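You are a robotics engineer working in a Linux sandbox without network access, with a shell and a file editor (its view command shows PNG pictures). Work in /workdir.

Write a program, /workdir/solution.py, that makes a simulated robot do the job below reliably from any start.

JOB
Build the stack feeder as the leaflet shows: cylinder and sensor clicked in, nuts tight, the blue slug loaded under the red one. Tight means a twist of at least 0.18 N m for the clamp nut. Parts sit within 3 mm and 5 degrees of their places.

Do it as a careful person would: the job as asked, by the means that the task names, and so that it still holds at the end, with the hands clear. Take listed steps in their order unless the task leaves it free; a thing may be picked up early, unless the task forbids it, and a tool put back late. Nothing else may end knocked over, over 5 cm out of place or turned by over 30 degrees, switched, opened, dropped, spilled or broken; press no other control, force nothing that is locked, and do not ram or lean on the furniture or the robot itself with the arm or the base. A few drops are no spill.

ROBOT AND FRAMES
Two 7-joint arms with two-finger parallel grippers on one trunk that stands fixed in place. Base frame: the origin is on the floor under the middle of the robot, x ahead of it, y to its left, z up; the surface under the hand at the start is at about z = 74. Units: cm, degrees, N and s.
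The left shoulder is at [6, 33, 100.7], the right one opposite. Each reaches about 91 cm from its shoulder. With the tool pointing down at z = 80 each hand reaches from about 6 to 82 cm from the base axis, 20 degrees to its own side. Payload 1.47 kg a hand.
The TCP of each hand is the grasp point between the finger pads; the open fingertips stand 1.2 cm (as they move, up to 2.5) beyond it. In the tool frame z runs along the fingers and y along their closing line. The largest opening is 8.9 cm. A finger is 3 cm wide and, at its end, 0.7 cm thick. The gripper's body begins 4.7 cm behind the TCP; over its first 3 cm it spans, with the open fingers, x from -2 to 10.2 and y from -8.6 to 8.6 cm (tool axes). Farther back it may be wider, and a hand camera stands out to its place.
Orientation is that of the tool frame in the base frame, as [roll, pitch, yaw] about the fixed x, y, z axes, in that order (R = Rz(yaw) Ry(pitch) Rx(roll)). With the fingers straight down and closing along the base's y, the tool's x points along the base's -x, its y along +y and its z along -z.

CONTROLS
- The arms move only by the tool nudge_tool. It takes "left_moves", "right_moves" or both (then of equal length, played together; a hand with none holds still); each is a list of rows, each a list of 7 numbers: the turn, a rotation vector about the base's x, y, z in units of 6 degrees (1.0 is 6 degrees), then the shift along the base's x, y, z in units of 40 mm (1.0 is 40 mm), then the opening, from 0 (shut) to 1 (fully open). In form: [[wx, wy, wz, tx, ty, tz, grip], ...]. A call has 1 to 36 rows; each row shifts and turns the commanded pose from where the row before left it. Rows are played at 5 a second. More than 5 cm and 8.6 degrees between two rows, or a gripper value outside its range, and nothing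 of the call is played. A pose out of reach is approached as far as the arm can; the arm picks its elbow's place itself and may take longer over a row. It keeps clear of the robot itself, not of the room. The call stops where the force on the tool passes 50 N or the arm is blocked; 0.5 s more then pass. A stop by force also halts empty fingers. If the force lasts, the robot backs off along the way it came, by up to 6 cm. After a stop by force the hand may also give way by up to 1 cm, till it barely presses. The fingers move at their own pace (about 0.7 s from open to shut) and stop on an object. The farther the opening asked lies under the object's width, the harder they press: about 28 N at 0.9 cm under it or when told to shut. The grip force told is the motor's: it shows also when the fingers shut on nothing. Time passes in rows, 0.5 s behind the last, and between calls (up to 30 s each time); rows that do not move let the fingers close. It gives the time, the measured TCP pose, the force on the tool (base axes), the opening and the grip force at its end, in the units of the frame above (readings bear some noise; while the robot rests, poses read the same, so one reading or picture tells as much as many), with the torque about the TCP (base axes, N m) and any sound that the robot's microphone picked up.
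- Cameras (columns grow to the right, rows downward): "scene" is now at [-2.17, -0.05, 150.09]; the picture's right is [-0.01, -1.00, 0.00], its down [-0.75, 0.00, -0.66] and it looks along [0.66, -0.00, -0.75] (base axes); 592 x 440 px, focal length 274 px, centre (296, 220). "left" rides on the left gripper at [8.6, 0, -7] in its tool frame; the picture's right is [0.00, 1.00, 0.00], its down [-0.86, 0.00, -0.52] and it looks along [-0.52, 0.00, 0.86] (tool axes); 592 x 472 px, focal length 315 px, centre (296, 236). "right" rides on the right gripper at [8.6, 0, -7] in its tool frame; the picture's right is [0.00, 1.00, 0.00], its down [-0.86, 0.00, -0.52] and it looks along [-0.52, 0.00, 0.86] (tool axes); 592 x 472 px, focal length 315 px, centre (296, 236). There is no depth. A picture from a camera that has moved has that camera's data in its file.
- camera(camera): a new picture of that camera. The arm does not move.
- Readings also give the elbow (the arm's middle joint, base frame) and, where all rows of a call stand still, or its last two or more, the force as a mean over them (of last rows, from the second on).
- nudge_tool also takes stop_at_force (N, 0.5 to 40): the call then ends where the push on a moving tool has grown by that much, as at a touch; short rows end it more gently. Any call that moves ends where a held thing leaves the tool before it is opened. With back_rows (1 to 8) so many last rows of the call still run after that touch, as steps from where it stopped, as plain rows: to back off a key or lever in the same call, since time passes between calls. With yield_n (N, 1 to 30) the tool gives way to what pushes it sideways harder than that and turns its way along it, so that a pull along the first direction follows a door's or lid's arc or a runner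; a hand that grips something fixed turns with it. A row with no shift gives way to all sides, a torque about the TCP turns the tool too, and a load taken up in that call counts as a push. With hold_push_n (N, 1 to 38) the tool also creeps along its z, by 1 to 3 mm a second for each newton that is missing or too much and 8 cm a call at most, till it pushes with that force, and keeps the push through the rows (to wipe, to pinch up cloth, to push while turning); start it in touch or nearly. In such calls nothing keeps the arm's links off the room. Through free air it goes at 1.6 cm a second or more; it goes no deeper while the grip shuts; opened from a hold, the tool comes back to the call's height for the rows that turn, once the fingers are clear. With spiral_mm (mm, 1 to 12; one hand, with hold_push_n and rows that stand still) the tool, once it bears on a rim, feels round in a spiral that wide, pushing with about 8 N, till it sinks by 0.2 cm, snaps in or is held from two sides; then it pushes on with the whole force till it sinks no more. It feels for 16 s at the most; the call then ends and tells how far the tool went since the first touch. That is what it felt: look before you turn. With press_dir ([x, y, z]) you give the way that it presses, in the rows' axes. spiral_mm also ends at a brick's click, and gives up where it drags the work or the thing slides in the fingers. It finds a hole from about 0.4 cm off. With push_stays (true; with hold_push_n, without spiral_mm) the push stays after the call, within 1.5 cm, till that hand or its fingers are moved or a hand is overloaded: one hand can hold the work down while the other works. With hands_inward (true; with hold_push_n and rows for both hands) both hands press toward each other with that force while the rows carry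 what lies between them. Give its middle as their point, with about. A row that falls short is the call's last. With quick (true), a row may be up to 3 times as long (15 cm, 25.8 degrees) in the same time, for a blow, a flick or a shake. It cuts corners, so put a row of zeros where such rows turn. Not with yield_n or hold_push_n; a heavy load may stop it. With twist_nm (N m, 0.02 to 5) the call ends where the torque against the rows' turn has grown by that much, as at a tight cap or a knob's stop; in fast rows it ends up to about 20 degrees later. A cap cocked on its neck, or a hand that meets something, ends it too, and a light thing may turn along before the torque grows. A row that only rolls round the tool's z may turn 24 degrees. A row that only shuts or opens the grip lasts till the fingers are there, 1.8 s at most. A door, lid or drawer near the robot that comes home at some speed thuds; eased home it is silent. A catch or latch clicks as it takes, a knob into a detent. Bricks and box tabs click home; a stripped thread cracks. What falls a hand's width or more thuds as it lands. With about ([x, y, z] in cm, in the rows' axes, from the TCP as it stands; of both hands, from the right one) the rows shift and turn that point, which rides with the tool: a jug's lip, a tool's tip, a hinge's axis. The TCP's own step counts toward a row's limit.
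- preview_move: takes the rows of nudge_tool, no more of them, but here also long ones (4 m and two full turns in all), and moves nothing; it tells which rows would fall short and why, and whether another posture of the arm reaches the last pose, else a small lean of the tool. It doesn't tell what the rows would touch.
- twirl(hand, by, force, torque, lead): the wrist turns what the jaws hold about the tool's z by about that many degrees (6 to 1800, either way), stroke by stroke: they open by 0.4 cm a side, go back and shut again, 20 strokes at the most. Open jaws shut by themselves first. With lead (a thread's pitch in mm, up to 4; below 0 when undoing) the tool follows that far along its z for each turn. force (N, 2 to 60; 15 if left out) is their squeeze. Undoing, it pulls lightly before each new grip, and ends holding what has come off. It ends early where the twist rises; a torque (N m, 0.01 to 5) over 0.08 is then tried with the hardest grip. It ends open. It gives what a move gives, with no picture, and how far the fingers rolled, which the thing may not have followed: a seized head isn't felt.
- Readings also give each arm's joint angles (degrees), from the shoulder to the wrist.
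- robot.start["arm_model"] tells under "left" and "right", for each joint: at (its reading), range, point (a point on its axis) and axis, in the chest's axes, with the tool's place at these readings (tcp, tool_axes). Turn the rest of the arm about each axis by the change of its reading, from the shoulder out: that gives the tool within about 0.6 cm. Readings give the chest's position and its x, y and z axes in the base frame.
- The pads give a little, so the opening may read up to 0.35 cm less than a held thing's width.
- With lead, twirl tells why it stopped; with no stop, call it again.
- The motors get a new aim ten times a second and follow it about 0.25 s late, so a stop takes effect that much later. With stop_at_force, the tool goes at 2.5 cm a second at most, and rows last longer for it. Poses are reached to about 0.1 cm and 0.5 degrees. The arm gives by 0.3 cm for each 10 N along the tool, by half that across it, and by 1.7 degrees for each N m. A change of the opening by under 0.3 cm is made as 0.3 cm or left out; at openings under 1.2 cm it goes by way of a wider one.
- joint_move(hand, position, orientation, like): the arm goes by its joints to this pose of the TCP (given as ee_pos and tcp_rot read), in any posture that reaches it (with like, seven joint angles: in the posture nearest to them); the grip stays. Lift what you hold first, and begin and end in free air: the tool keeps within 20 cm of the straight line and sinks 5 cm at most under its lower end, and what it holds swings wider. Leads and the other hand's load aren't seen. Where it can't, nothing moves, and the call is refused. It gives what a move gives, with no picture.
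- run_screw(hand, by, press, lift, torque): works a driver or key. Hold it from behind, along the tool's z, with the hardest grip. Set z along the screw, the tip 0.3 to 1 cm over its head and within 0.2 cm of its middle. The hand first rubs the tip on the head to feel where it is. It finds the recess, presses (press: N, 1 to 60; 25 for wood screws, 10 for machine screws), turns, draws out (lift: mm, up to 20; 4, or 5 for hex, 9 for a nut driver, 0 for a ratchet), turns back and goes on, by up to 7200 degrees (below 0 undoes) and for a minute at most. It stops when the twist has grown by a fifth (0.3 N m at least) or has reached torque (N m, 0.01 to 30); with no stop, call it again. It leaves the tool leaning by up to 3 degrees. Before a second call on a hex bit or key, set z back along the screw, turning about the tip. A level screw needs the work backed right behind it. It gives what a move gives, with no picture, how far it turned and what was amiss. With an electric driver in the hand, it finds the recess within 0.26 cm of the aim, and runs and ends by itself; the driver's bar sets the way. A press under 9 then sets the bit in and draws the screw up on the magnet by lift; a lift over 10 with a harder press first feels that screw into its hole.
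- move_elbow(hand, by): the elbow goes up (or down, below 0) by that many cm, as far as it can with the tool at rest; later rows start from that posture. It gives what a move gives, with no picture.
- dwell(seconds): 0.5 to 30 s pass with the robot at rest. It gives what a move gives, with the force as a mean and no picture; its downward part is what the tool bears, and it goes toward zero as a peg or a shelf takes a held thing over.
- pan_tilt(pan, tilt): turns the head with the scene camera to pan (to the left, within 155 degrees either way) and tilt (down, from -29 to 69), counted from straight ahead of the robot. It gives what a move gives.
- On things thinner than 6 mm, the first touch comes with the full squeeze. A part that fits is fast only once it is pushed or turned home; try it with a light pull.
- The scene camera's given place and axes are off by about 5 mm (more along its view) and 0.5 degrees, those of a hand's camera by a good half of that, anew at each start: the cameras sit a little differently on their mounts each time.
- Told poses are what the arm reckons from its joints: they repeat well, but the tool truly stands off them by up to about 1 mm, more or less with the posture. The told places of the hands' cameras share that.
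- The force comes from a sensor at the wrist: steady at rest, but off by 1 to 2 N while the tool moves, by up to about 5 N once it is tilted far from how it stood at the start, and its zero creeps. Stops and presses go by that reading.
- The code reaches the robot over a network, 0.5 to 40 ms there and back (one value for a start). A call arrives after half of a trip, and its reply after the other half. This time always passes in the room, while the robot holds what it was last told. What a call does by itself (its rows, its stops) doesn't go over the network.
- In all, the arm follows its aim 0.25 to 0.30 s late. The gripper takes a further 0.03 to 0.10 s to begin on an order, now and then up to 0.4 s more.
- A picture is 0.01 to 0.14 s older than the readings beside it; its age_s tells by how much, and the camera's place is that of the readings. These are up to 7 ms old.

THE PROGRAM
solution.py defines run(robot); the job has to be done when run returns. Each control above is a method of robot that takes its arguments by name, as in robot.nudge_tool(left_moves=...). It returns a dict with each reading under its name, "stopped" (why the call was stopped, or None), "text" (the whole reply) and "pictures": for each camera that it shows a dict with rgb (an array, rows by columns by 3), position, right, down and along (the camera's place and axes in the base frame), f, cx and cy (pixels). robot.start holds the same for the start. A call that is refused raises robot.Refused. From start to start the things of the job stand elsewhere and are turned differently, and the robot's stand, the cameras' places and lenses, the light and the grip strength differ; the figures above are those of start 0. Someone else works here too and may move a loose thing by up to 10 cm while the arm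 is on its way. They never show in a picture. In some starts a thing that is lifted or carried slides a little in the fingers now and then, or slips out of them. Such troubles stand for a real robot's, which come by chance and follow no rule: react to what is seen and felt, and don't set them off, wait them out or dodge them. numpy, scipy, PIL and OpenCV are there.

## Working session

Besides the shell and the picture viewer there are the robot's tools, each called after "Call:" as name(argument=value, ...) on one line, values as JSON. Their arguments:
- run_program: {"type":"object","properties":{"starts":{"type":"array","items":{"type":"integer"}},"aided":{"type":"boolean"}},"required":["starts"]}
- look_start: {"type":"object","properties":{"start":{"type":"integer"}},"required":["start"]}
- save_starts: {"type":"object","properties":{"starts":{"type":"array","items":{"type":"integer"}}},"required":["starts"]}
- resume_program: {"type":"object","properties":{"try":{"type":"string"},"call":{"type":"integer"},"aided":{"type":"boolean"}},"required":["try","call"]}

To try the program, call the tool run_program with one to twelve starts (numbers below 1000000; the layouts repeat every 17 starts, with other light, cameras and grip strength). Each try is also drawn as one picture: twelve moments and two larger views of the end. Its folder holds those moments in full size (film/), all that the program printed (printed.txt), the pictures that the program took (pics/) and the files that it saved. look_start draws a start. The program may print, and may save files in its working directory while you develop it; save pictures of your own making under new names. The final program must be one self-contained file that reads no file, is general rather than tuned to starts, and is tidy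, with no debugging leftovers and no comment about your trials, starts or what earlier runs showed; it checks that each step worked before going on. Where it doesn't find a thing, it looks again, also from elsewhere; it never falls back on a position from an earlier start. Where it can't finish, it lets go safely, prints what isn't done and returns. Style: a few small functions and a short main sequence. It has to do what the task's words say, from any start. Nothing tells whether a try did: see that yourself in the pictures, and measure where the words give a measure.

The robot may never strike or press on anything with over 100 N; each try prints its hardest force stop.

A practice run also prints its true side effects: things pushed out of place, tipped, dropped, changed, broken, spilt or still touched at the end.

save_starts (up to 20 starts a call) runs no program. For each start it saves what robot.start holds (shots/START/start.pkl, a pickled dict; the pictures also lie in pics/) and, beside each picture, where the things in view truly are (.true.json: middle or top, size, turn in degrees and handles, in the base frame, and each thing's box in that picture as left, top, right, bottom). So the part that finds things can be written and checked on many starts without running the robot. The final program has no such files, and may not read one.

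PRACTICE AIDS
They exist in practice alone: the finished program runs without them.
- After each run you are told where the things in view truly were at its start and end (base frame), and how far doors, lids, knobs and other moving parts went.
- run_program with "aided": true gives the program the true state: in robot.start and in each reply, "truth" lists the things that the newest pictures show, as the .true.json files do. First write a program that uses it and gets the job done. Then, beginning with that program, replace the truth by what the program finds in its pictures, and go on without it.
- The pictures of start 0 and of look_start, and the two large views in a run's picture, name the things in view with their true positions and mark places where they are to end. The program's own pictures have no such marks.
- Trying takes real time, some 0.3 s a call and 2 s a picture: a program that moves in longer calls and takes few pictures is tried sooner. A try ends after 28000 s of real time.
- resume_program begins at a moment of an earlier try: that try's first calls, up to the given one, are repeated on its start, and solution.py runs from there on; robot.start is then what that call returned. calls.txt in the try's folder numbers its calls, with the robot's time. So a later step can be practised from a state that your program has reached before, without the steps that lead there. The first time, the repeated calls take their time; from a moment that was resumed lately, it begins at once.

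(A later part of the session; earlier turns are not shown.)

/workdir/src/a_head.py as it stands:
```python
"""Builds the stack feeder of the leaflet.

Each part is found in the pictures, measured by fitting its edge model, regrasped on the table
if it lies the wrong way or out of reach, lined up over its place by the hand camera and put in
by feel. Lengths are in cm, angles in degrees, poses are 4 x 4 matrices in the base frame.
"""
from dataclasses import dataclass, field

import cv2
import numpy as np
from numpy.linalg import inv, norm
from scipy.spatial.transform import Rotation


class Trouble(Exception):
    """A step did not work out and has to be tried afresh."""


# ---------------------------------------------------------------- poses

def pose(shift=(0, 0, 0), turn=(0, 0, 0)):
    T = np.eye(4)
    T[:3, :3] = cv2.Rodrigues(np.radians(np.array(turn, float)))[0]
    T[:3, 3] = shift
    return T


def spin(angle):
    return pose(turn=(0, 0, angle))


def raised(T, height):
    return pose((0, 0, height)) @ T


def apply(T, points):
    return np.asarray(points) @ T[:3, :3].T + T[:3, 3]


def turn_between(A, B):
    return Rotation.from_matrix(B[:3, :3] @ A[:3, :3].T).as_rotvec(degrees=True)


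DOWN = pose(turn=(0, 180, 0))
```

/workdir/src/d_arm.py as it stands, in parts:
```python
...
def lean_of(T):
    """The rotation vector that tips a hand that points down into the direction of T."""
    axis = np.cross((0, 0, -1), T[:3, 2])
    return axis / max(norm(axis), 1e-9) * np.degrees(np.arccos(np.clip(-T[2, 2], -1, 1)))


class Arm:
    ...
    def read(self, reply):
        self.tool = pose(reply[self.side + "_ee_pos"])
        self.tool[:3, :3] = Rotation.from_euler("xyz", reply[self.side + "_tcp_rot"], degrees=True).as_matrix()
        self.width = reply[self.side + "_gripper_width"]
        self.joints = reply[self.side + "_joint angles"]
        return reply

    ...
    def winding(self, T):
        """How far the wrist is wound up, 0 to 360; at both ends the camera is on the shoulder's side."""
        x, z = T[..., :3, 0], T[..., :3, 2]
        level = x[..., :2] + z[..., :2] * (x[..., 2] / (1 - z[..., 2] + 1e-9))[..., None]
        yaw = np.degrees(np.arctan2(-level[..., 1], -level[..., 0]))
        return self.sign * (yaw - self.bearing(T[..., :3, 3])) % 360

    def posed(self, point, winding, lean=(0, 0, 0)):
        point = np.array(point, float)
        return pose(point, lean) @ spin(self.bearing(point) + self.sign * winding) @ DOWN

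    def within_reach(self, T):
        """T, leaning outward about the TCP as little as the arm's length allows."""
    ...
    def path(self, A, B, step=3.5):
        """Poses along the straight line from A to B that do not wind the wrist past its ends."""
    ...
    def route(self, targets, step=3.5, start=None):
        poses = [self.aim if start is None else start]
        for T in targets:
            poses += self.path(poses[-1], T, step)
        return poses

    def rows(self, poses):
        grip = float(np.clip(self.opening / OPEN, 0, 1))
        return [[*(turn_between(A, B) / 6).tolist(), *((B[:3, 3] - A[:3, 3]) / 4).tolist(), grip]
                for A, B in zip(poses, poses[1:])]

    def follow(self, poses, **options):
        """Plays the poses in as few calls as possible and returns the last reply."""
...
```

Call:
run_program(starts=[17,19,20,21,22,23,24,25], aided=true)

```text
start 17: the program ran to its end; ended at 173 s after 75 calls; force stops 0; side effects: none; picture: runs/006_start17/film.png
truly, at the start (base frame, cm): feed pusher middle [47.7, 14.4, 75.1], turned 74.0 degrees; tube bridge middle [71.5, -18.1, 76.3], turned 166.0 degrees; stack tube middle [73.9, -1.7, 79.0], turned 131.0 degrees; test slug middle [46.8, 0.7, 75.2], turned -3.0 degrees; test slug middle [54.9, -29.9, 75.2], turned 12.0 degrees; feed cylinder middle [63.0, 33.1, 75.3], turned 179.0 degrees; light sensor middle [53.0, -10.1, 74.8], turned 16.0 degrees; clamp nut middle [52.7, -22.0, 75.5], turned 2.0 degrees; clamp nut middle [53.5, 5.6, 75.5], turned 64.0 degrees; camera tray middle [61.5, -49.5, 75.7], turned -90.0 degrees
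truly, at the end (base frame, cm): feed pusher middle [47.7, 14.4, 75.1], turned 74.0 degrees; tube bridge middle [71.5, -18.1, 76.3], turned 166.0 degrees; stack tube middle [73.9, -1.7, 79.0], turned 131.0 degrees; test slug middle [46.8, 0.7, 75.2], turned -3.0 degrees; test slug middle [54.9, -29.9, 75.2], turned 12.0 degrees; feed cylinder middle [63.0, 33.1, 75.3], turned 179.0 degrees; light sensor middle [53.0, -10.1, 74.8], turned 16.0 degrees; clamp nut middle [52.7, -22.0, 75.5], turned 2.0 degrees; clamp nut middle [53.5, 5.6, 75.5], turned 64.0 degrees; camera tray middle [61.5, -49.5, 75.7], turned -90.0 degrees
plate [65.5  5. ]
wall 104.0918927192688

start 19: the program ran to its end; ended at 166 s after 78 calls; force stops 0; side effects: none; picture: runs/006_start19/film.png
truly, at the start (base frame, cm): feed pusher middle [50.8, 35.0, 75.1], turned -2.0 degrees; tube bridge middle [69.1, -34.2, 76.3], turned -89.0 degrees; stack tube middle [49.7, -22.4, 79.0], turned -177.0 degrees; test slug middle [47.1, 0.9, 75.2], turned -62.0 degrees; test slug middle [41.5, -23.3, 75.2], turned 24.0 degrees; feed cylinder middle [45.9, 14.3, 75.3], turned 44.0 degrees; light sensor middle [37.5, 24.0, 74.8], turned -176.0 degrees; clamp nut middle [39.6, -6.5, 75.5], turned 35.0 degrees; clamp nut middle [73.1, -16.8, 75.5], turned 35.0 degrees
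truly, at the end (base frame, cm): feed pusher middle [50.8, 35.0, 75.1], turned -2.0 degrees; tube bridge middle [69.1, -34.2, 76.3], turned -89.0 degrees; stack tube middle [49.7, -22.4, 79.0], turned -177.0 degrees; test slug middle [47.1, 0.9, 75.2], turned -62.0 degrees; test slug middle [41.5, -23.3, 75.2], turned 24.0 degrees; feed cylinder middle [45.9, 14.3, 75.3], turned 44.0 degrees; light sensor middle [37.5, 24.0, 74.8], turned -176.0 degrees; clamp nut middle [39.6, -6.5, 75.5], turned 35.0 degrees; clamp nut middle [73.1, -16.8, 75.5], turned 35.0 degrees; camera tray middle [56.5, -54.5, 75.7], turned -90.0 degrees
plate [60.5  0.5]
wall 100.84273958206177

start 20: the program ran to its end; ended at 162 s after 76 calls; force stops 0; side effects: none; picture: runs/006_start20/film.png
truly, at the start (base frame, cm): feed pusher middle [65.6, 21.4, 75.1], turned 85.0 degrees; tube bridge middle [73.4, -23.7, 76.3], turned 139.0 degrees; stack tube middle [61.8, -36.9, 79.0], turned -42.0 degrees; test slug middle [52.9, -23.5, 75.2], turned 108.0 degrees; test slug middle [52.0, -14.8, 75.2], turned -24.0 degrees; feed cylinder middle [50.8, 22.6, 75.3], turned -178.0 degrees; light sensor middle [54.2, 2.4, 74.8], turned -11.0 degrees; clamp nut middle [50.0, 14.0, 75.5], turned -101.0 degrees; clamp nut middle [51.7, -33.8, 75.5], turned 68.0 degrees
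truly, at the end (base frame, cm): feed pusher middle [65.6, 21.4, 75.1], turned 85.0 degrees; tube bridge middle [73.4, -23.7, 76.3], turned 139.0 degrees; stack tube middle [61.8, -36.9, 79.0], turned -42.0 degrees; test slug middle [52.9, -23.5, 75.2], turned 108.0 degrees; test slug middle [52.0, -14.8, 75.2], turned -24.0 degrees; feed cylinder middle [50.8, 22.6, 75.3], turned -178.0 degrees; light sensor middle [54.2, 2.4, 74.8], turned -11.0 degrees; clamp nut middle [50.0, 14.0, 75.5], turned -101.0 degrees; clamp nut middle [51.7, -33.8, 75.5], turned 68.0 degrees; camera tray middle [61.5, -59.5, 75.7], turned -90.0 degrees
plate [63.5 -4. ]
the right hand did not get to its aim: None
wall 98.94210124015808

start 21: the program ran to its end; ended at 173 s after 76 calls; force stops 0; side effects: none; picture: runs/006_start21/film.png
truly, at the start (base frame, cm): feed pusher middle [50.4, 34.8, 75.1], turned 80.0 degrees; tube bridge middle [52.6, -22.0, 76.3], turned -124.0 degrees; stack tube middle [70.8, -31.9, 79.0], turned -166.0 degrees; test slug middle [42.1, 9.2, 75.2], turned -137.0 degrees; test slug middle [40.2, -28.1, 75.2], turned -131.0 degrees; feed cylinder middle [56.0, 23.9, 75.3], turned 168.0 degrees; light sensor middle [46.1, 17.1, 74.8], turned -20.0 degrees; clamp nut middle [38.9, 20.1, 75.5], turned -13.0 degrees; clamp nut middle [40.1, -1.0, 75.5], turned -86.0 degrees; leaflet middle [83.6, 12.1, 87.3], turned -81.0 degrees
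truly, at the end (base frame, cm): feed pusher middle [50.4, 34.8, 75.1], turned 80.0 degrees; tube bridge middle [52.6, -22.0, 76.3], turned -124.0 degrees; stack tube middle [70.8, -31.9, 79.0], turned -166.0 degrees; test slug middle [42.1, 9.2, 75.2], turned -137.0 degrees; test slug middle [40.2, -28.1, 75.2], turned -131.0 degrees; feed cylinder middle [56.0, 23.9, 75.3], turned 168.0 degrees; light sensor middle [46.1, 17.1, 74.8], turned -20.0 degrees; clamp nut middle [38.9, 20.1, 75.5], turned -13.0 degrees; clamp nut middle [40.1, -1.0, 75.5], turned -86.0 degrees; camera tray middle [56.5, -54.5, 75.7], turned -90.0 degrees
plate [61.   0.5]
the left hand did not get to its aim: None
wall 96.30824279785156

start 22: the program ran to its end; ended at 164 s after 73 calls; force stops 0; side effects: none; picture: runs/006_start22/film.png
truly, at the start (base frame, cm): feed pusher middle [46.2, 34.0, 75.1], turned -66.0 degrees; tube bridge middle [47.4, 1.8, 76.3], turned 82.0 degrees; stack tube middle [57.4, -26.3, 79.0], turned -54.0 degrees; test slug middle [77.6, 11.4, 75.2], turned -42.0 degrees; test slug middle [58.8, -9.3, 75.2], turned 20.0 degrees; feed cylinder middle [61.6, 32.8, 75.3], turned -131.0 degrees; light sensor middle [54.0, 14.6, 74.8], turned 147.0 degrees; clamp nut middle [50.0, -13.0, 75.5], turned -171.0 degrees; clamp nut middle [45.2, -6.2, 75.5], turned -134.0 degrees
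truly, at the end (base frame, cm): feed pusher middle [46.2, 34.0, 75.1], turned -66.0 degrees; tube bridge middle [47.4, 1.8, 76.3], turned 82.0 degrees; stack tube middle [57.4, -26.3, 79.0], turned -54.0 degrees; test slug middle [77.6, 11.4, 75.2], turned -42.0 degrees; test slug middle [58.8, -9.3, 75.2], turned 20.0 degrees; feed cylinder middle [61.6, 32.8, 75.3], turned -131.0 degrees; light sensor middle [54.0, 14.6, 74.8], turned 147.0 degrees; clamp nut middle [50.0, -13.0, 75.5], turned -171.0 degrees; clamp nut middle [45.2, -6.2, 75.5], turned -134.0 degrees; camera tray middle [61.5, -44.5, 75.7], turned -90.0 degrees
plate [65. 11.]
the right hand did not get to its aim: None
wall 92.23871421813965

start 23: the program ran to its end; ended at 153 s after 78 calls; force stops 0; side effects: none; picture: runs/006_start23/film.png
truly, at the start (base frame, cm): feed pusher middle [47.8, 14.8, 75.1], turned 72.0 degrees; tube bridge middle [49.6, -9.1, 76.3], turned -17.0 degrees; stack tube middle [68.0, -21.0, 79.0], turned 114.0 degrees; test slug middle [56.9, -32.3, 75.2], turned -169.0 degrees; test slug middle [64.2, -30.1, 75.2], turned -27.0 degrees; feed cylinder middle [69.4, 24.6, 75.3], turned 2.0 degrees; light sensor middle [68.7, 38.8, 74.8], turned 133.0 degrees; clamp nut middle [51.0, -18.8, 75.5], turned 144.0 degrees; clamp nut middle [61.0, -19.5, 75.5], turned 114.0 degrees
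truly, at the end (base frame, cm): feed pusher middle [47.8, 14.8, 75.1], turned 72.0 degrees; tube bridge middle [49.6, -9.1, 76.3], turned -17.0 degrees; stack tube middle [68.0, -21.0, 79.0], turned 114.0 degrees; test slug middle [56.9, -32.3, 75.2], turned -169.0 degrees; test slug middle [64.2, -30.1, 75.2], turned -27.0 degrees; feed cylinder middle [69.4, 24.6, 75.3], turned 2.0 degrees; light sensor middle [68.7, 38.8, 74.8], turned 133.0 degrees; clamp nut middle [51.0, -18.8, 75.5], turned 144.0 degrees; clamp nut middle [61.0, -19.5, 75.5], turned 114.0 degrees; camera tray middle [61.5, -54.5, 75.7], turned -90.0 degrees
plate [63.5  1. ]
wall 89.88925886154175

start 24: the program ran to its end; ended at 164 s after 78 calls; force stops 0; side effects: none; picture: runs/006_start24/film.png
truly, at the start (base frame, cm): feed pusher middle [44.6, 11.5, 75.1], turned -35.0 degrees; tube bridge middle [53.7, -15.4, 76.3], turned -51.0 degrees; stack tube middle [65.2, -14.7, 79.0], turned -28.0 degrees; test slug middle [46.5, -2.6, 75.2], turned 111.0 degrees; test slug middle [40.3, 19.2, 75.2], turned -70.0 degrees; feed cylinder middle [57.0, 31.2, 75.3], turned 17.0 degrees; light sensor middle [46.7, 24.3, 74.8], turned -44.0 degrees; clamp nut middle [66.6, -7.7, 75.5], turned 68.0 degrees; clamp nut middle [39.8, -16.5, 75.5], turned -158.0 degrees; camera tray middle [56.5, -44.5, 75.7], turned -90.0 degrees
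truly, at the end (base frame, cm): feed pusher middle [44.6, 11.5, 75.1], turned -35.0 degrees; tube bridge middle [53.7, -15.4, 76.3], turned -51.0 degrees; stack tube middle [65.2, -14.7, 79.0], turned -28.0 degrees; test slug middle [46.5, -2.6, 75.2], turned 111.0 degrees; test slug middle [40.3, 19.2, 75.2], turned -70.0 degrees; feed cylinder middle [57.0, 31.2, 75.3], turned 17.0 degrees; light sensor middle [46.7, 24.3, 74.8], turned -44.0 degrees; clamp nut middle [66.6, -7.7, 75.5], turned 68.0 degrees; clamp nut middle [39.8, -16.5, 75.5], turned -158.0 degrees; camera tray middle [56.5, -44.5, 75.7], turned -90.0 degrees
plate [59.5 11.5]
wall 89.9562668800354

start 25: the program ran to its end; ended at 160 s after 74 calls; force stops 0; side effects: none; picture: runs/006_start25/film.png
truly, at the start (base frame, cm): feed pusher middle [48.7, 12.1, 75.1], turned -153.0 degrees; tube bridge middle [60.5, -24.9, 76.3], turned 102.0 degrees; stack tube middle [49.2, -18.5, 79.0], turned 94.0 degrees; test slug middle [47.8, -26.5, 75.2], turned -56.0 degrees; test slug middle [48.4, -6.4, 75.2], turned 159.0 degrees; feed cylinder middle [72.7, 21.0, 75.3], turned 50.0 degrees; light sensor middle [48.8, 5.3, 74.8], turned 39.0 degrees; clamp nut middle [54.4, 1.5, 75.5], turned -30.0 degrees; clamp nut middle [71.1, -19.0, 75.5], turned -24.0 degrees
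truly, at the end (base frame, cm): feed pusher middle [48.7, 12.1, 75.1], turned -153.0 degrees; tube bridge middle [60.5, -24.9, 76.3], turned 102.0 degrees; stack tube middle [49.2, -18.5, 79.0], turned 94.0 degrees; test slug middle [47.8, -26.5, 75.2], turned -56.0 degrees; test slug middle [48.4, -6.4, 75.2], turned 159.0 degrees; feed cylinder middle [72.7, 21.0, 75.3], turned 50.0 degrees; light sensor middle [48.8, 5.3, 74.8], turned 39.0 degrees; clamp nut middle [54.4, 1.5, 75.5], turned -30.0 degrees; clamp nut middle [71.1, -19.0, 75.5], turned -24.0 degrees; camera tray middle [61.5, -54.5, 75.7], turned -90.0 degrees
plate [65.  2.]
the right hand did not get to its aim: None
wall 98.45086121559143
```

```bash
cd /workdir && python3 - <<'E'
import pickle,glob,cv2,numpy as np
ims=[]
for f in sorted(glob.glob('runs/006_*/data.pkl')):
    d,th,c=pickle.load(open(f,'rb'))
    im=d['scene']['rgb'][70:310,130:470,::-1]
    ims.append(cv2.resize(im,None,fx=1.8,fy=1.8,interpolation=cv2.INTER_CUBIC))
    print(f,[ (t['centre'],t['size'],t['yaw']) for p in d.values() for t in p['truth'] if t['name']=='leaflet'][:1])
ims.append(ims[0]*0)
cv2.imwrite('v/a.png',np.vstack([np.hstack(ims[i:i+3]) for i in (0,3,6)]))
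E
```

```text
runs/006_start17/data.pkl [([91.8, -4.6, 87.3], [42.0, 19.3, 26.5], -99.0)]
runs/006_start19/data.pkl [([91.3, -0.9, 87.3], [42.0, 19.3, 26.5], -87.0)]
runs/006_start20/data.pkl [([82.4, 7.9, 87.3], [42.0, 19.3, 26.5], -92.0)]
runs/006_start21/data.pkl [([83.6, 12.1, 87.3], [42.0, 19.3, 26.5], -81.0)]
runs/006_start22/data.pkl [([93.8, 5.1, 87.3], [42.0, 19.3, 26.5], -85.0)]
runs/006_start23/data.pkl [([87.8, -7.7, 87.3], [42.0, 19.3, 26.5], -77.0)]
runs/006_start24/data.pkl [([86.3, 0.4, 87.3], [42.0, 19.3, 26.5], -84.0)]
runs/006_start25/data.pkl [([92.9, 12.3, 87.3], [42.0, 19.3, 26.5], -100.0)]
```

View /workdir/v/a.png

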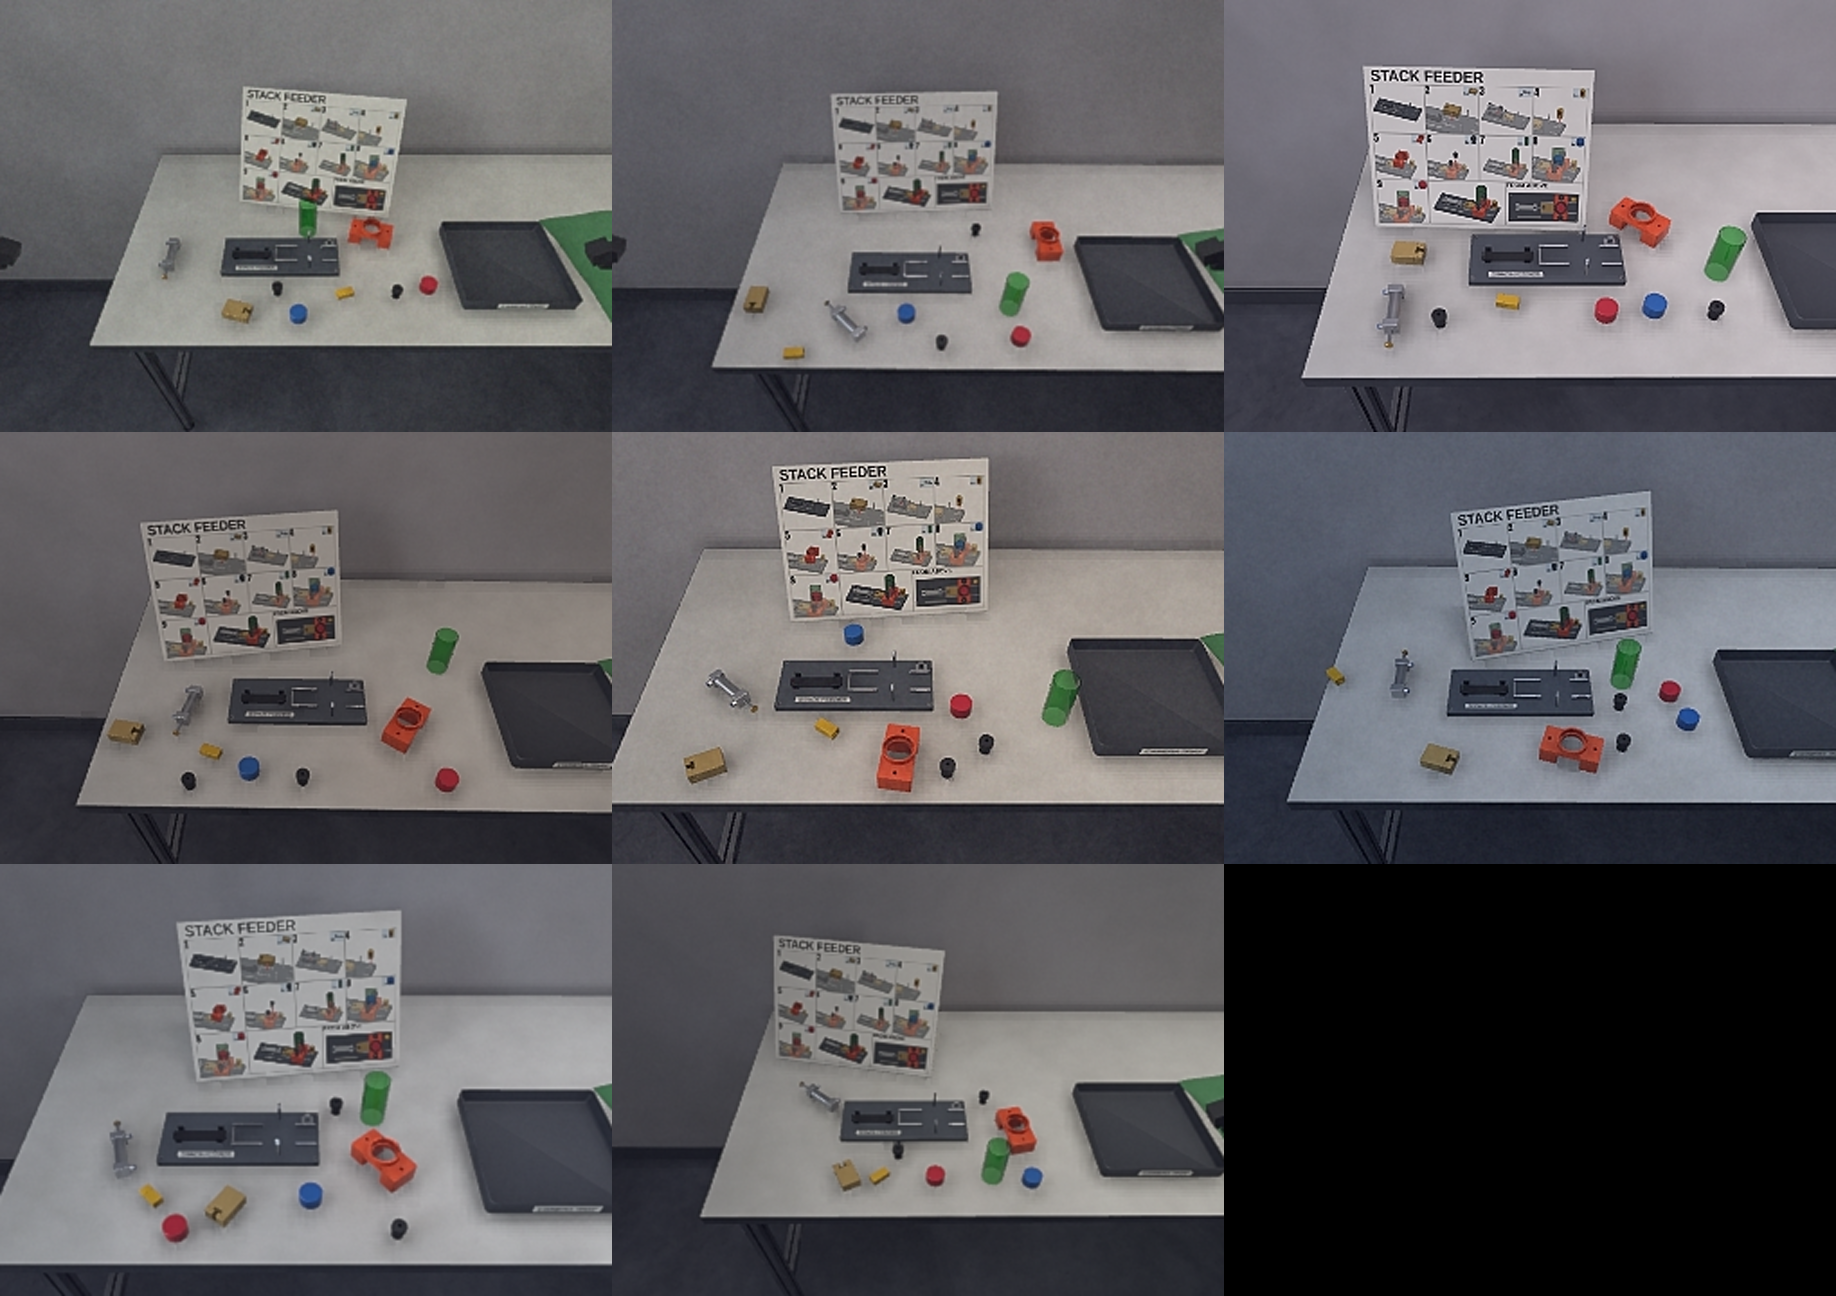

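Call:
run_program(starts=[26,27,28,29,30,31,32,33], aided=true)

```text
start 26: the program ran to its end; ended at 166 s after 76 calls; force stops 0; side effects: none; picture: runs/007_start26/film.png
truly, at the start (base frame, cm): feed pusher middle [73.5, 28.5, 75.1], turned -45.0 degrees; tube bridge middle [62.6, -12.7, 76.3], turned 20.0 degrees; stack tube middle [75.0, -14.6, 79.0], turned 125.0 degrees; test slug middle [53.6, 12.2, 75.2], turned -94.0 degrees; test slug middle [53.8, 0.2, 75.2], turned 65.0 degrees; feed cylinder middle [59.1, 42.0, 75.3], turned 169.0 degrees; light sensor middle [46.9, 17.8, 74.8], turned 128.0 degrees; clamp nut middle [57.8, 29.2, 75.5], turned 95.0 degrees; clamp nut middle [75.5, -7.1, 75.5], turned 84.0 degrees; camera tray middle [61.5, -44.5, 75.7], turned -90.0 degrees
truly, at the end (base frame, cm): feed pusher middle [73.5, 28.5, 75.1], turned -45.0 degrees; tube bridge middle [62.6, -12.7, 76.3], turned 20.0 degrees; stack tube middle [75.0, -14.6, 79.0], turned 125.0 degrees; test slug middle [53.6, 12.2, 75.2], turned -94.0 degrees; test slug middle [53.8, 0.2, 75.2], turned 65.0 degrees; feed cylinder middle [59.1, 42.0, 75.3], turned 169.0 degrees; light sensor middle [46.9, 17.8, 74.8], turned 128.0 degrees; clamp nut middle [57.8, 29.2, 75.5], turned 95.0 degrees; clamp nut middle [75.5, -7.1, 75.5], turned 84.0 degrees; camera tray middle [61.5, -44.5, 75.7], turned -90.0 degrees
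plate [63.5 10.5]
the left hand did not get to its aim: None
wall 89.37088537216187

start 27: the program ran to its end; ended at 158 s after 74 calls; force stops 0; side effects: none; picture: runs/007_start27/film.png
truly, at the start (base frame, cm): feed pusher middle [58.1, 7.3, 75.1], turned -50.0 degrees; tube bridge middle [66.4, -29.7, 76.3], turned 93.0 degrees; stack tube middle [79.7, -32.7, 79.0], turned 131.0 degrees; test slug middle [54.8, -19.8, 75.2], turned 69.0 degrees; test slug middle [55.2, -37.2, 75.2], turned -164.0 degrees; feed cylinder middle [75.5, 25.9, 75.3], turned 101.0 degrees; light sensor middle [66.6, 23.3, 74.8], turned 126.0 degrees; clamp nut middle [70.5, 14.1, 75.5], turned -66.0 degrees; clamp nut middle [60.3, -13.4, 75.5], turned -63.0 degrees
truly, at the end (base frame, cm): feed pusher middle [58.1, 7.3, 75.1], turned -50.0 degrees; tube bridge middle [66.4, -29.7, 76.3], turned 93.0 degrees; stack tube middle [79.7, -32.7, 79.0], turned 131.0 degrees; test slug middle [54.8, -19.8, 75.2], turned 69.0 degrees; test slug middle [55.2, -37.2, 75.2], turned -164.0 degrees; feed cylinder middle [75.5, 25.9, 75.3], turned 101.0 degrees; light sensor middle [66.6, 23.3, 74.8], turned 126.0 degrees; clamp nut middle [70.5, 14.1, 75.5], turned -66.0 degrees; clamp nut middle [60.3, -13.4, 75.5], turned -63.0 degrees
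plate [69.5 -5.5]
wall 85.91649961471558

start 28: the program crashed; ended at 89 s after 36 calls; force stops 0; side effects: none; picture: runs/007_start28/film.png
truly, at the start (base frame, cm): feed pusher middle [72.1, 30.0, 75.1], turned -100.0 degrees; tube bridge middle [53.9, -20.8, 76.3], turned -139.0 degrees; stack tube middle [62.0, -34.9, 79.0], turned 171.0 degrees; test slug middle [46.0, 12.6, 75.2], turned -38.0 degrees; test slug middle [47.4, -33.3, 75.2], turned 36.0 degrees; feed cylinder middle [57.5, 18.6, 75.3], turned -144.0 degrees; light sensor middle [52.2, -6.6, 74.8], turned -33.0 degrees; clamp nut middle [75.1, 7.7, 75.5], turned -117.0 degrees; clamp nut middle [78.5, -20.1, 75.5], turned 155.0 degrees; camera tray middle [61.5, -54.5, 75.7], turned -90.0 degrees
truly, at the end (base frame, cm): feed pusher middle [72.1, 30.0, 75.1], turned -100.0 degrees; tube bridge middle [53.9, -20.8, 76.3], turned -139.0 degrees; stack tube middle [62.0, -34.9, 79.0], turned 171.0 degrees; test slug middle [46.0, 12.6, 75.2], turned -38.0 degrees; test slug middle [47.4, -33.3, 75.2], turned 36.0 degrees; feed cylinder middle [57.5, 18.6, 75.3], turned -144.0 degrees; light sensor middle [52.2, -6.6, 74.8], turned -33.0 degrees; clamp nut middle [75.1, 7.7, 75.5], turned -117.0 degrees; clamp nut middle [78.5, -20.1, 75.5], turned 155.0 degrees; camera tray middle [61.5, -54.5, 75.7], turned -90.0 degrees
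plate [65.  1.]
Traceback (most recent call last):
  File "solution.py", line 186, in run
    park(a)
    ~~~~^^^
  File "solution.py", line 164, in park
    a.go(raised(a.aim, max(0, 98 - a.aim[2, 3])), T)
    ~~~~^^^^^^^^^^^^^^^^^^^^^^^^^^^^^^^^^^^^^^^^^^^^
  File "solution.py", line 146, in go
    raise Trouble(f"the {self.side} hand did not get to its aim: {reply['stopped']}")
<run_path>.Trouble: the left hand did not get to its aim: None

start 29: the program ran to its end; ended at 167 s after 76 calls; force stops 0; side effects: none; picture: runs/007_start29/film.png
truly, at the start (base frame, cm): feed pusher middle [48.8, 10.4, 75.1], turned -99.0 degrees; tube bridge middle [68.1, -30.1, 76.3], turned 148.0 degrees; stack tube middle [46.2, -15.7, 79.0], turned 154.0 degrees; test slug middle [55.9, -30.1, 75.2], turned 116.0 degrees; test slug middle [77.5, -7.9, 75.2], turned 148.0 degrees; feed cylinder middle [50.7, 31.8, 75.3], turned 15.0 degrees; light sensor middle [61.5, 35.7, 74.8], turned -49.0 degrees; clamp nut middle [45.4, 1.1, 75.5], turned 60.0 degrees; clamp nut middle [48.6, -25.0, 75.5], turned -126.0 degrees
truly, at the end (base frame, cm): feed pusher middle [48.8, 10.4, 75.1], turned -99.0 degrees; tube bridge middle [68.1, -30.1, 76.3], turned 148.0 degrees; stack tube middle [46.2, -15.7, 79.0], turned 154.0 degrees; test slug middle [55.9, -30.1, 75.2], turned 116.0 degrees; test slug middle [77.5, -7.9, 75.2], turned 148.0 degrees; feed cylinder middle [50.7, 31.8, 75.3], turned 15.0 degrees; light sensor middle [61.5, 35.7, 74.8], turned -49.0 degrees; clamp nut middle [45.4, 1.1, 75.5], turned 60.0 degrees; clamp nut middle [48.6, -25.0, 75.5], turned -126.0 degrees; camera tray middle [61.5, -54.5, 75.7], turned -90.0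 degrees
plate [64.   0.5]
wall 88.84246373176575

start 30: the program crashed; ended at 7 s after 3 calls; force stops 0; side effects: none; picture: runs/007_start30/film.png
truly, at the start (base frame, cm): feed pusher middle [46.6, 17.6, 75.1], turned -42.0 degrees; tube bridge middle [52.6, -26.3, 76.3], turned -77.0 degrees; stack tube middle [76.3, -34.6, 79.0], turned 77.0 degrees; test slug middle [73.3, -26.6, 75.2], turned -178.0 degrees; test slug middle [76.7, -17.1, 75.2], turned -122.0 degrees; feed cylinder middle [58.7, 24.0, 75.3], turned 102.0 degrees; light sensor middle [50.5, -0.6, 74.8], turned 90.0 degrees; clamp nut middle [50.4, -8.3, 75.5], turned 108.0 degrees; clamp nut middle [50.9, 10.6, 75.5], turned -20.0 degrees; camera tray middle [61.5, -54.5, 75.7], turned -90.0 degrees
truly, at the end (base frame, cm): feed pusher middle [46.6, 17.6, 75.1], turned -42.0 degrees; tube bridge middle [52.6, -26.3, 76.3], turned -77.0 degrees; stack tube middle [76.3, -34.6, 79.0], turned 77.0 degrees; test slug middle [73.3, -26.6, 75.2], turned -178.0 degrees; test slug middle [76.7, -17.1, 75.2], turned -122.0 degrees; feed cylinder middle [58.7, 24.0, 75.3], turned 102.0 degrees; light sensor middle [50.5, -0.6, 74.8], turned 90.0 degrees; clamp nut middle [50.4, -8.3, 75.5], turned 108.0 degrees; clamp nut middle [50.9, 10.6, 75.5], turned -20.0 degrees; camera tray middle [61.5, -54.5, 75.7], turned -90.0 degrees
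Traceback (most recent call last):
  File "solution.py", line 166, in run
    for a in arms: park(a)
                   ~~~~^^^
  File "solution.py", line 164, in park
    a.go(raised(a.aim, max(0, 98 - a.aim[2, 3])), T)
    ~~~~^^^^^^^^^^^^^^^^^^^^^^^^^^^^^^^^^^^^^^^^^^^^
  File "solution.py", line 146, in go
    raise Trouble(f"the {self.side} hand did not get to its aim: {reply['stopped']}")
<run_path>.Trouble: the right hand did not get to its aim: None

start 31: the program ran to its end; ended at 168 s after 76 calls; force stops 0; side effects: none; picture: runs/007_start31/film.png
truly, at the start (base frame, cm): feed pusher middle [59.8, 16.0, 75.1], turned -99.0 degrees; tube bridge middle [75.9, -29.7, 76.3], turned 141.0 degrees; stack tube middle [50.5, -34.1, 79.0], turned -13.0 degrees; test slug middle [53.1, -8.0, 75.2], turned 61.0 degrees; test slug middle [75.1, -15.0, 75.2], turned 175.0 degrees; feed cylinder middle [44.2, 26.0, 75.3], turned -91.0 degrees; light sensor middle [55.4, -1.1, 74.8], turned -64.0 degrees; clamp nut middle [59.0, -32.9, 75.5], turned 148.0 degrees; clamp nut middle [53.3, -27.9, 75.5], turned 106.0 degrees
truly, at the end (base frame, cm): feed pusher middle [59.8, 16.0, 75.1], turned -99.0 degrees; tube bridge middle [75.9, -29.7, 76.3], turned 141.0 degrees; stack tube middle [50.5, -34.1, 79.0], turned -13.0 degrees; test slug middle [53.1, -8.0, 75.2], turned 61.0 degrees; test slug middle [75.1, -15.0, 75.2], turned 175.0 degrees; feed cylinder middle [44.2, 26.0, 75.3], turned -91.0 degrees; light sensor middle [55.4, -1.1, 74.8], turned -64.0 degrees; clamp nut middle [59.0, -32.9, 75.5], turned 148.0 degrees; clamp nut middle [53.3, -27.9, 75.5], turned 106.0 degrees; camera tray middle [61.5, -59.5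, 75.7], turned -90.0 degrees
plate [64.5 -5. ]
wall 83.8331048488617

start 32: the program ran to its end; ended at 167 s after 76 calls; force stops 0; side effects: none; picture: runs/007_start32/film.png
truly, at the start (base frame, cm): feed pusher middle [45.8, 25.3, 75.1], turned 152.0 degrees; tube bridge middle [59.2, -18.4, 76.3], turned 106.0 degrees; stack tube middle [75.0, -25.4, 79.0], turned -127.0 degrees; test slug middle [48.2, 2.9, 75.2], turned -170.0 degrees; test slug middle [69.2, -11.2, 75.2], turned -95.0 degrees; feed cylinder middle [55.4, 35.8, 75.3], turned -44.0 degrees; light sensor middle [39.6, 20.2, 74.8], turned -177.0 degrees; clamp nut middle [49.1, -16.5, 75.5], turned 108.0 degrees; clamp nut middle [40.6, -1.3, 75.5], turned -57.0 degrees
truly, at the end (base frame, cm): feed pusher middle [45.8, 25.3, 75.1], turned 152.0 degrees; tube bridge middle [59.2, -18.4, 76.3], turned 106.0 degrees; stack tube middle [75.0, -25.4, 79.0], turned -127.0 degrees; test slug middle [48.2, 2.9, 75.2], turned -170.0 degrees; test slug middle [69.2, -11.2, 75.2], turned -95.0 degrees; feed cylinder middle [55.4, 35.8, 75.3], turned -44.0 degrees; light sensor middle [39.6, 20.2, 74.8], turned -177.0 degrees; clamp nut middle [49.1, -16.5, 75.5], turned 108.0 degrees; clamp nut middle [40.6, -1.3, 75.5], turned -57.0 degrees; camera tray middle [56.5, -49.5, 75.7], turned -90.0 degrees
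plate [58.5  5. ]
wall 84.4494891166687

start 33: the program ran to its end; ended at 154 s after 73 calls; force stops 0; side effects: none; picture: runs/007_start33/film.png
truly, at the start (base frame, cm): feed pusher middle [54.3, 15.7, 75.1], turned -86.0 degrees; tube bridge middle [63.2, -24.3, 76.3], turned -117.0 degrees; stack tube middle [59.2, -9.5, 79.0], turned 178.0 degrees; test slug middle [61.3, 25.4, 75.2], turned 0.0 degrees; test slug middle [55.0, 7.0, 75.2], turned 46.0 degrees; feed cylinder middle [61.4, 43.3, 75.3], turned -25.0 degrees; light sensor middle [68.2, 30.0, 74.8], turned 77.0 degrees; clamp nut middle [69.7, -12.3, 75.5], turned 55.0 degrees; clamp nut middle [49.8, -17.5, 75.5], turned 127.0 degrees
truly, at the end (base frame, cm): feed pusher middle [54.3, 15.7, 75.1], turned -86.0 degrees; tube bridge middle [63.2, -24.3, 76.3], turned -117.0 degrees; stack tube middle [59.2, -9.5, 79.0], turned 178.0 degrees; test slug middle [61.3, 25.4, 75.2], turned 0.0 degrees; test slug middle [55.0, 7.0, 75.2], turned 46.0 degrees; feed cylinder middle [61.4, 43.3, 75.3], turned -25.0 degrees; light sensor middle [68.2, 30.0, 74.8], turned 77.0 degrees; clamp nut middle [69.7, -12.3, 75.5], turned 55.0 degrees; clamp nut middle [49.8, -17.5, 75.5], turned 127.0 degrees; camera tray middle [66.5, -44.5, 75.7], turned -90.0 degrees
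plate [69.5 10.5]
wall 76.21259045600891
```

```bash
cd /workdir && cat runs/007_start30/calls.txt; python3 - <<'E'
import pickle,sys
sys.path.insert(0,'.')
import numpy as np
np.set_printoptions(precision=1,suppress=True)
exec(open('src/a_head.py').read()+open('src/d_arm.py').read())
for s in range(17):
    st=pickle.load(open(f'shots/{s}/start.pkl','rb'))
    class R: start=st
    out=[]
    for side in ('left','right'):
        a=Arm(R,side); out.append(f"{a.tool[:3,3]} w{a.winding(a.tool):.0f} {np.array(a.joints)}")
    print(s,*out)
E
```

```text
1 3.4 s nudge_tool
2 4.4 s move_elbow
3 6.6 s nudge_tool
0 [ 37.3  11.9 107.6] w34 [  60.8  -21.5  -21.9  118.7   -8.    81.5 -138.5] [ 41.8 -19.9 101.8] w20 [  80.1  -31.3  -49.   126.4  -23.8   76.5 -138.5]
1 [ 42.1  19.2 104.1] w21 [  38.9  -18.7  -15.4  123.    -5.    75.1 -154.5] [ 41.9 -19.7 102.5] w20 [  80.3  -30.9  -48.6  125.1  -23.3   77.5 -138.6]
2 [ 35.3  16.8 110.6] w29 [  52.6  -28.8  -17.2  119.6   -8.2   88.1 -142.3] [ 54.9 -30.3 100. ] w3 [ 106.6  -33.4  -86.6  106.3  -34.2   78.2 -151.4]
3 [ 44.4  13.  100.3] w27 [  44.5   -8.4  -16.   119.8   -2.5   68.4 -150.4] [ 48.7 -27.5 102. ] w7 [  97.6  -43.8  -68.   115.1  -39.9   85.9 -139.7]
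4 [ 42.7  17.8 101.7] w23 [  39.   -16.   -14.7  124.5   -4.2   71.  -153.8] [ 42.8 -17.8 105.6] w23 [  83.5  -26.8  -49.1  117.7  -20.3   81.1 -139. ]
5 [ 41.1  21.3 109.1] w18 [  37.   -21.7  -14.8  117.3   -5.4   83.8 -156.2] [ 44.3 -13.4 103.8] w27 [  55.1  -10.5  -25.7  115.3   -4.7   74.3 -148.9]
6 [ 37.1  12.5 108.4] w33 [  53.7  -21.5  -16.4  118.    -6.    82.7 -140.8] [ 40.9 -21.6 108.4] w18 [  78.6  -33.8  -44.1  117.9  -22.9   88.  -139.5]
7 [ 44.1  30.1 102.2] w4 [-58.1 -32.5  50.4 125.5  25.1  77.8 161.8] [ 38.2  -8.6 108.7] w37 [  46.4  -14.6   -7.9  112.3   -2.    82.1 -141. ]
8 [ 43.4  16.2 100. ] w24 [  39.3  -13.   -13.8  124.7   -3.4   68.  -153. ] [ 55.7 -26.1 100.7] w8 [ -64.7   32.5   89.8  102.7  -33.2   79.2 -148. ]
9 [ 41.8  20.  106.2] w20 [  85.   -33.8  -49.1  119.3  -25.1   84.9 -136.4] [ 45.2  -9.9 103.9] w30 [  30.5   -4.8    0.   110.4    0.    74.4 -149.6]
10 [ 48.5  62.3 100.9] w325 [  5.6  10.2 -43.7 100.7   7.4  72.  140. ] [ 37.6 -26.9 110.8] w11 [  73.7  -44.2  -39.   119.6  -26.3   96.6 -139.6]
11 [ 39.5  55.  108.4] w327 [-31.7 -15.1  -1.3 113.4  -0.3  81.7 147.1] [ 36.7 -28.2 108.2] w9 [  71.6  -48.3  -39.1  125.6  -28.2   94.9 -139.4]
12 [ 36.9  13.  107.2] w33 [  61.1  -23.5  -22.6  120.7   -9.    81.3 -138.4] [ 41.3 -20.8 107.9] w19 [  79.5  -32.5  -45.1  117.8  -22.4   86.7 -139.3]
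13 [ 36.4  14.7 109.6] w31 [  61.3  -26.3  -22.9  118.7  -10.    85.8 -138.7] [ 55.4 -32.7 103.4] w0 [ 105.4  -33.2  -85.4  100.6  -33.3   83.6 -154.9]
14 [ 37.7  10.7 108.8] w35 [  60.3  -19.   -20.8  114.9   -6.7   82.9 -138.6] [ 39.4 -24.3 104.8] w15 [  75.1  -40.7  -43.8  127.1  -27.    85.3 -138.6]
15 [ 40.3  22.7 105.7] w17 [  36.6  -24.7  -16.1  125.    -6.8   78.9 -156.8] [ 42.8 -17.6 107.3] w23 [  83.6  -26.1  -48.5  114.8  -19.4   83.5 -139.5]
16 [ 41.5  20.3 103.1] w20 [  38.3  -20.4  -15.9  125.8   -5.7   74.  -155.2] [ 43.7 -15.2 106.6] w25 [  86.1  -21.2  -50.9  113.1  -16.6   81.  -140.2]
```

```bash
cd /workdir && cat > x_t.py <<'E'

def run(robot):
    arms = [Arm(robot, 'left'), Arm(robot, 'right')]
    for a in arms:
        T = a.posed((33, 48 * a.sign, 103), 60)
        ps = a.route([raised(a.aim, max(0, 98 - a.aim[2, 3])), T])
        print(a.side, robot.preview_move(**{a.side + '_moves': a.rows(ps)})['text'])
        r = a.follow(ps); print(r['text'])
        print(robot.move_elbow(hand=a.side, by=15)['text'])
E
cat src/a_head.py src/d_arm.py x_t.py > solution.py
```

```text
(no output)
```

Call:
run_program(starts=[30], aided=true)

```text
start 30: the program crashed; ended at 4 s after 4 calls; force stops 0; side effects: none; picture: runs/008_start30/film.png
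truly, at the start (base frame, cm): feed pusher middle [46.6, 17.6, 75.1], turned -42.0 degrees; tube bridge middle [52.6, -26.3, 76.3], turned -77.0 degrees; stack tube middle [76.3, -34.6, 79.0], turned 77.0 degrees; test slug middle [73.3, -26.6, 75.2], turned -178.0 degrees; test slug middle [76.7, -17.1, 75.2], turned -122.0 degrees; feed cylinder middle [58.7, 24.0, 75.3], turned 102.0 degrees; light sensor middle [50.5, -0.6, 74.8], turned 90.0 degrees; clamp nut middle [50.4, -8.3, 75.5], turned 108.0 degrees; clamp nut middle [50.9, 10.6, 75.5], turned -20.0 degrees; camera tray middle [61.5, -54.5, 75.7], turned -90.0 degrees
truly, at the end (base frame, cm): feed pusher middle [46.6, 17.6, 75.1], turned -42.0 degrees; tube bridge middle [52.6, -26.3, 76.3], turned -77.0 degrees; stack tube middle [76.3, -34.6, 79.0], turned 77.0 degrees; test slug middle [73.3, -26.6, 75.2], turned -178.0 degrees; test slug middle [76.7, -17.1, 75.2], turned -122.0 degrees; feed cylinder middle [58.7, 24.0, 75.3], turned 102.0 degrees; light sensor middle [50.5, -0.6, 74.8], turned 90.0 degrees; clamp nut middle [50.4, -8.3, 75.5], turned 108.0 degrees; clamp nut middle [50.9, 10.6, 75.5], turned -20.0 degrees; camera tray middle [61.5, -54.5, 75.7], turned -90.0 degrees
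left every row is in reach
t: 3.4
left_ee_pos: [32.97, 47.96, 102.95]
left_tcp_rot: [179.8, -0.1, -91.1]
left_wrist_force: [0.1, 0.5, -0.1]
left_moment: [-0.06, 0.02, 0.0]
left_gripper_width: 8.89
left_finger_force: 0.1
left_joint angles: [3.7, -37.6, -24.8, 136.3, -15.1, 79.2, -104.5]
left_elbow: [-7.9, 36.12, 126.79]
right_ee_pos: [56.75, -33.65, 103.36]
right_tcp_rot: [180.0, 0.0, 179.9]
right_wrist_force: [-0.2, -0.2, 0.1]
right_moment: [0.04, -0.02, 0.01]
right_gripper_width: 8.89
right_finger_force: 0.1
right_joint angles: [109.5, -39.3, -85.8, 96.9, -39.2, 87.3, -152.9]
right_elbow: [16.99, -48.52, 123.6]
left joints allow a turn about the tool's z of: [140.0, -360.0]
chest position: [-0.02, 0.02, 100.71]
chest axes: [[1.0, 0.0001, 0.0001], [-0.0001, 1.0, -0.0001], [-0.0001, 0.0001, 1.0]]
head pan, tilt: [-12.7, 52.0]
t: 4.4
left_ee_pos: [32.99, 47.95, 102.97]
left_tcp_rot: [179.8, 0.1, -91.3]
left_wrist_force: [0.4, 0.2, 0.0]
left_moment: [-0.04, 0.06, 0.0]
left_gripper_width: 8.89
left_finger_force: 0.0
left_joint angles: [-3.2, -36.0, -19.7, 136.5, -11.8, 78.3, -108.2]
left_elbow: [-7.29, 33.99, 127.3]
left hand out of reach, approached as far as the arm can: row 1
right_ee_pos: [56.75, -33.65, 103.36]
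right_tcp_rot: [180.0, 0.0, -180.0]
right_wrist_force: [0.0, -0.1, 0.0]
right_moment: [0.02, 0.0, 0.01]
right_gripper_width: 8.89
right_finger_force: 0.1
right_joint angles: [109.5, -39.3, -85.8, 96.9, -39.2, 87.3, -152.9]
right_elbow: [16.99, -48.52, 123.6]
chest position: [-0.01, 0.01, 100.71]
chest axes: [[1.0, 0.0, 0.0], [0.0, 1.0, 0.0], [0.0, 0.0, 1.0]]
head pan, tilt: [-12.7, 52.0]
Traceback (most recent call last):
  File "solution.py", line 153, in run
    print(a.side, robot.preview_move(**{a.side + '_moves': a.rows(ps)})['text'])
                  ~~~~~~~~~~~~~~~~~~^^^^^^^^^^^^^^^^^^^^^^^^^^^^^^^^^^^
Refused: the rows must be a list of 1 to 36 entries
```

```bash
cd /workdir && cat > x_t.py <<'E'

def run(robot):
    arms = [Arm(robot, 'left'), Arm(robot, 'right')]
    things = {}
    def note(r):
        for t in r.get('truth') or []: things[t['name'], round(t['centre'][0]), round(t['centre'][1])] = t
    note(robot.start)
    def park(a):
        T = a.posed((33, 48 * a.sign, 103), 90)
        r = a.read(robot.joint_move(hand=a.side, position=T[:3, 3].tolist(), orientation=Rotation.from_matrix(T[:3, :3]).as_euler('xyz', degrees=True).tolist(), like=[-29, -25, 0, 135, 0, 70, -90]))
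        print('park', a.side, r['t'], a.joints, r[a.side + '_elbow'], (a.tool[:3, 3] - T[:3, 3]).round(2), turn_between(T, a.tool).round(2)); a.aim = T
    def go(a, T):
        ps = a.route([T]); r = a.follow(ps)
        print(a.side, T[:3, 3].round(0), round(a.winding(T)), lean_of(T).round(0), len(ps), r['t'], a.joints, (a.tool[:3, 3] - T[:3, 3]).round(2), turn_between(T, a.tool).round(1), [l for l in r['text'].split('\n') if 'reach' in l])
    for a in arms: park(a)
    robot.pan_tilt(pan=0, tilt=50); note(robot.camera(camera='scene'))
    for a in arms:
        for u in (20, 120, 220, 320): go(a, a.posed((58, 5 * a.sign, 93), u))
        for k, t in enumerate(list(things.values())):
            q = np.array(t['centre'])
            if t['name'] in ('leaflet', 'camera tray') or (q[1] > 0) != (a.sign > 0) or abs(q[1]) > 48: continue
            for u in (45, 315) if k % 2 else (315, 45):
                T = a.posed((*q[:2], 89 if t['name'] != 'stack tube' else 93), u); T[:3, 3] += 3 * T[:3, 0]
                go(a, a.within_reach(T))
        park(a)
E
cat src/a_head.py src/d_arm.py x_t.py > solution.py
```

```text
(no output)
```

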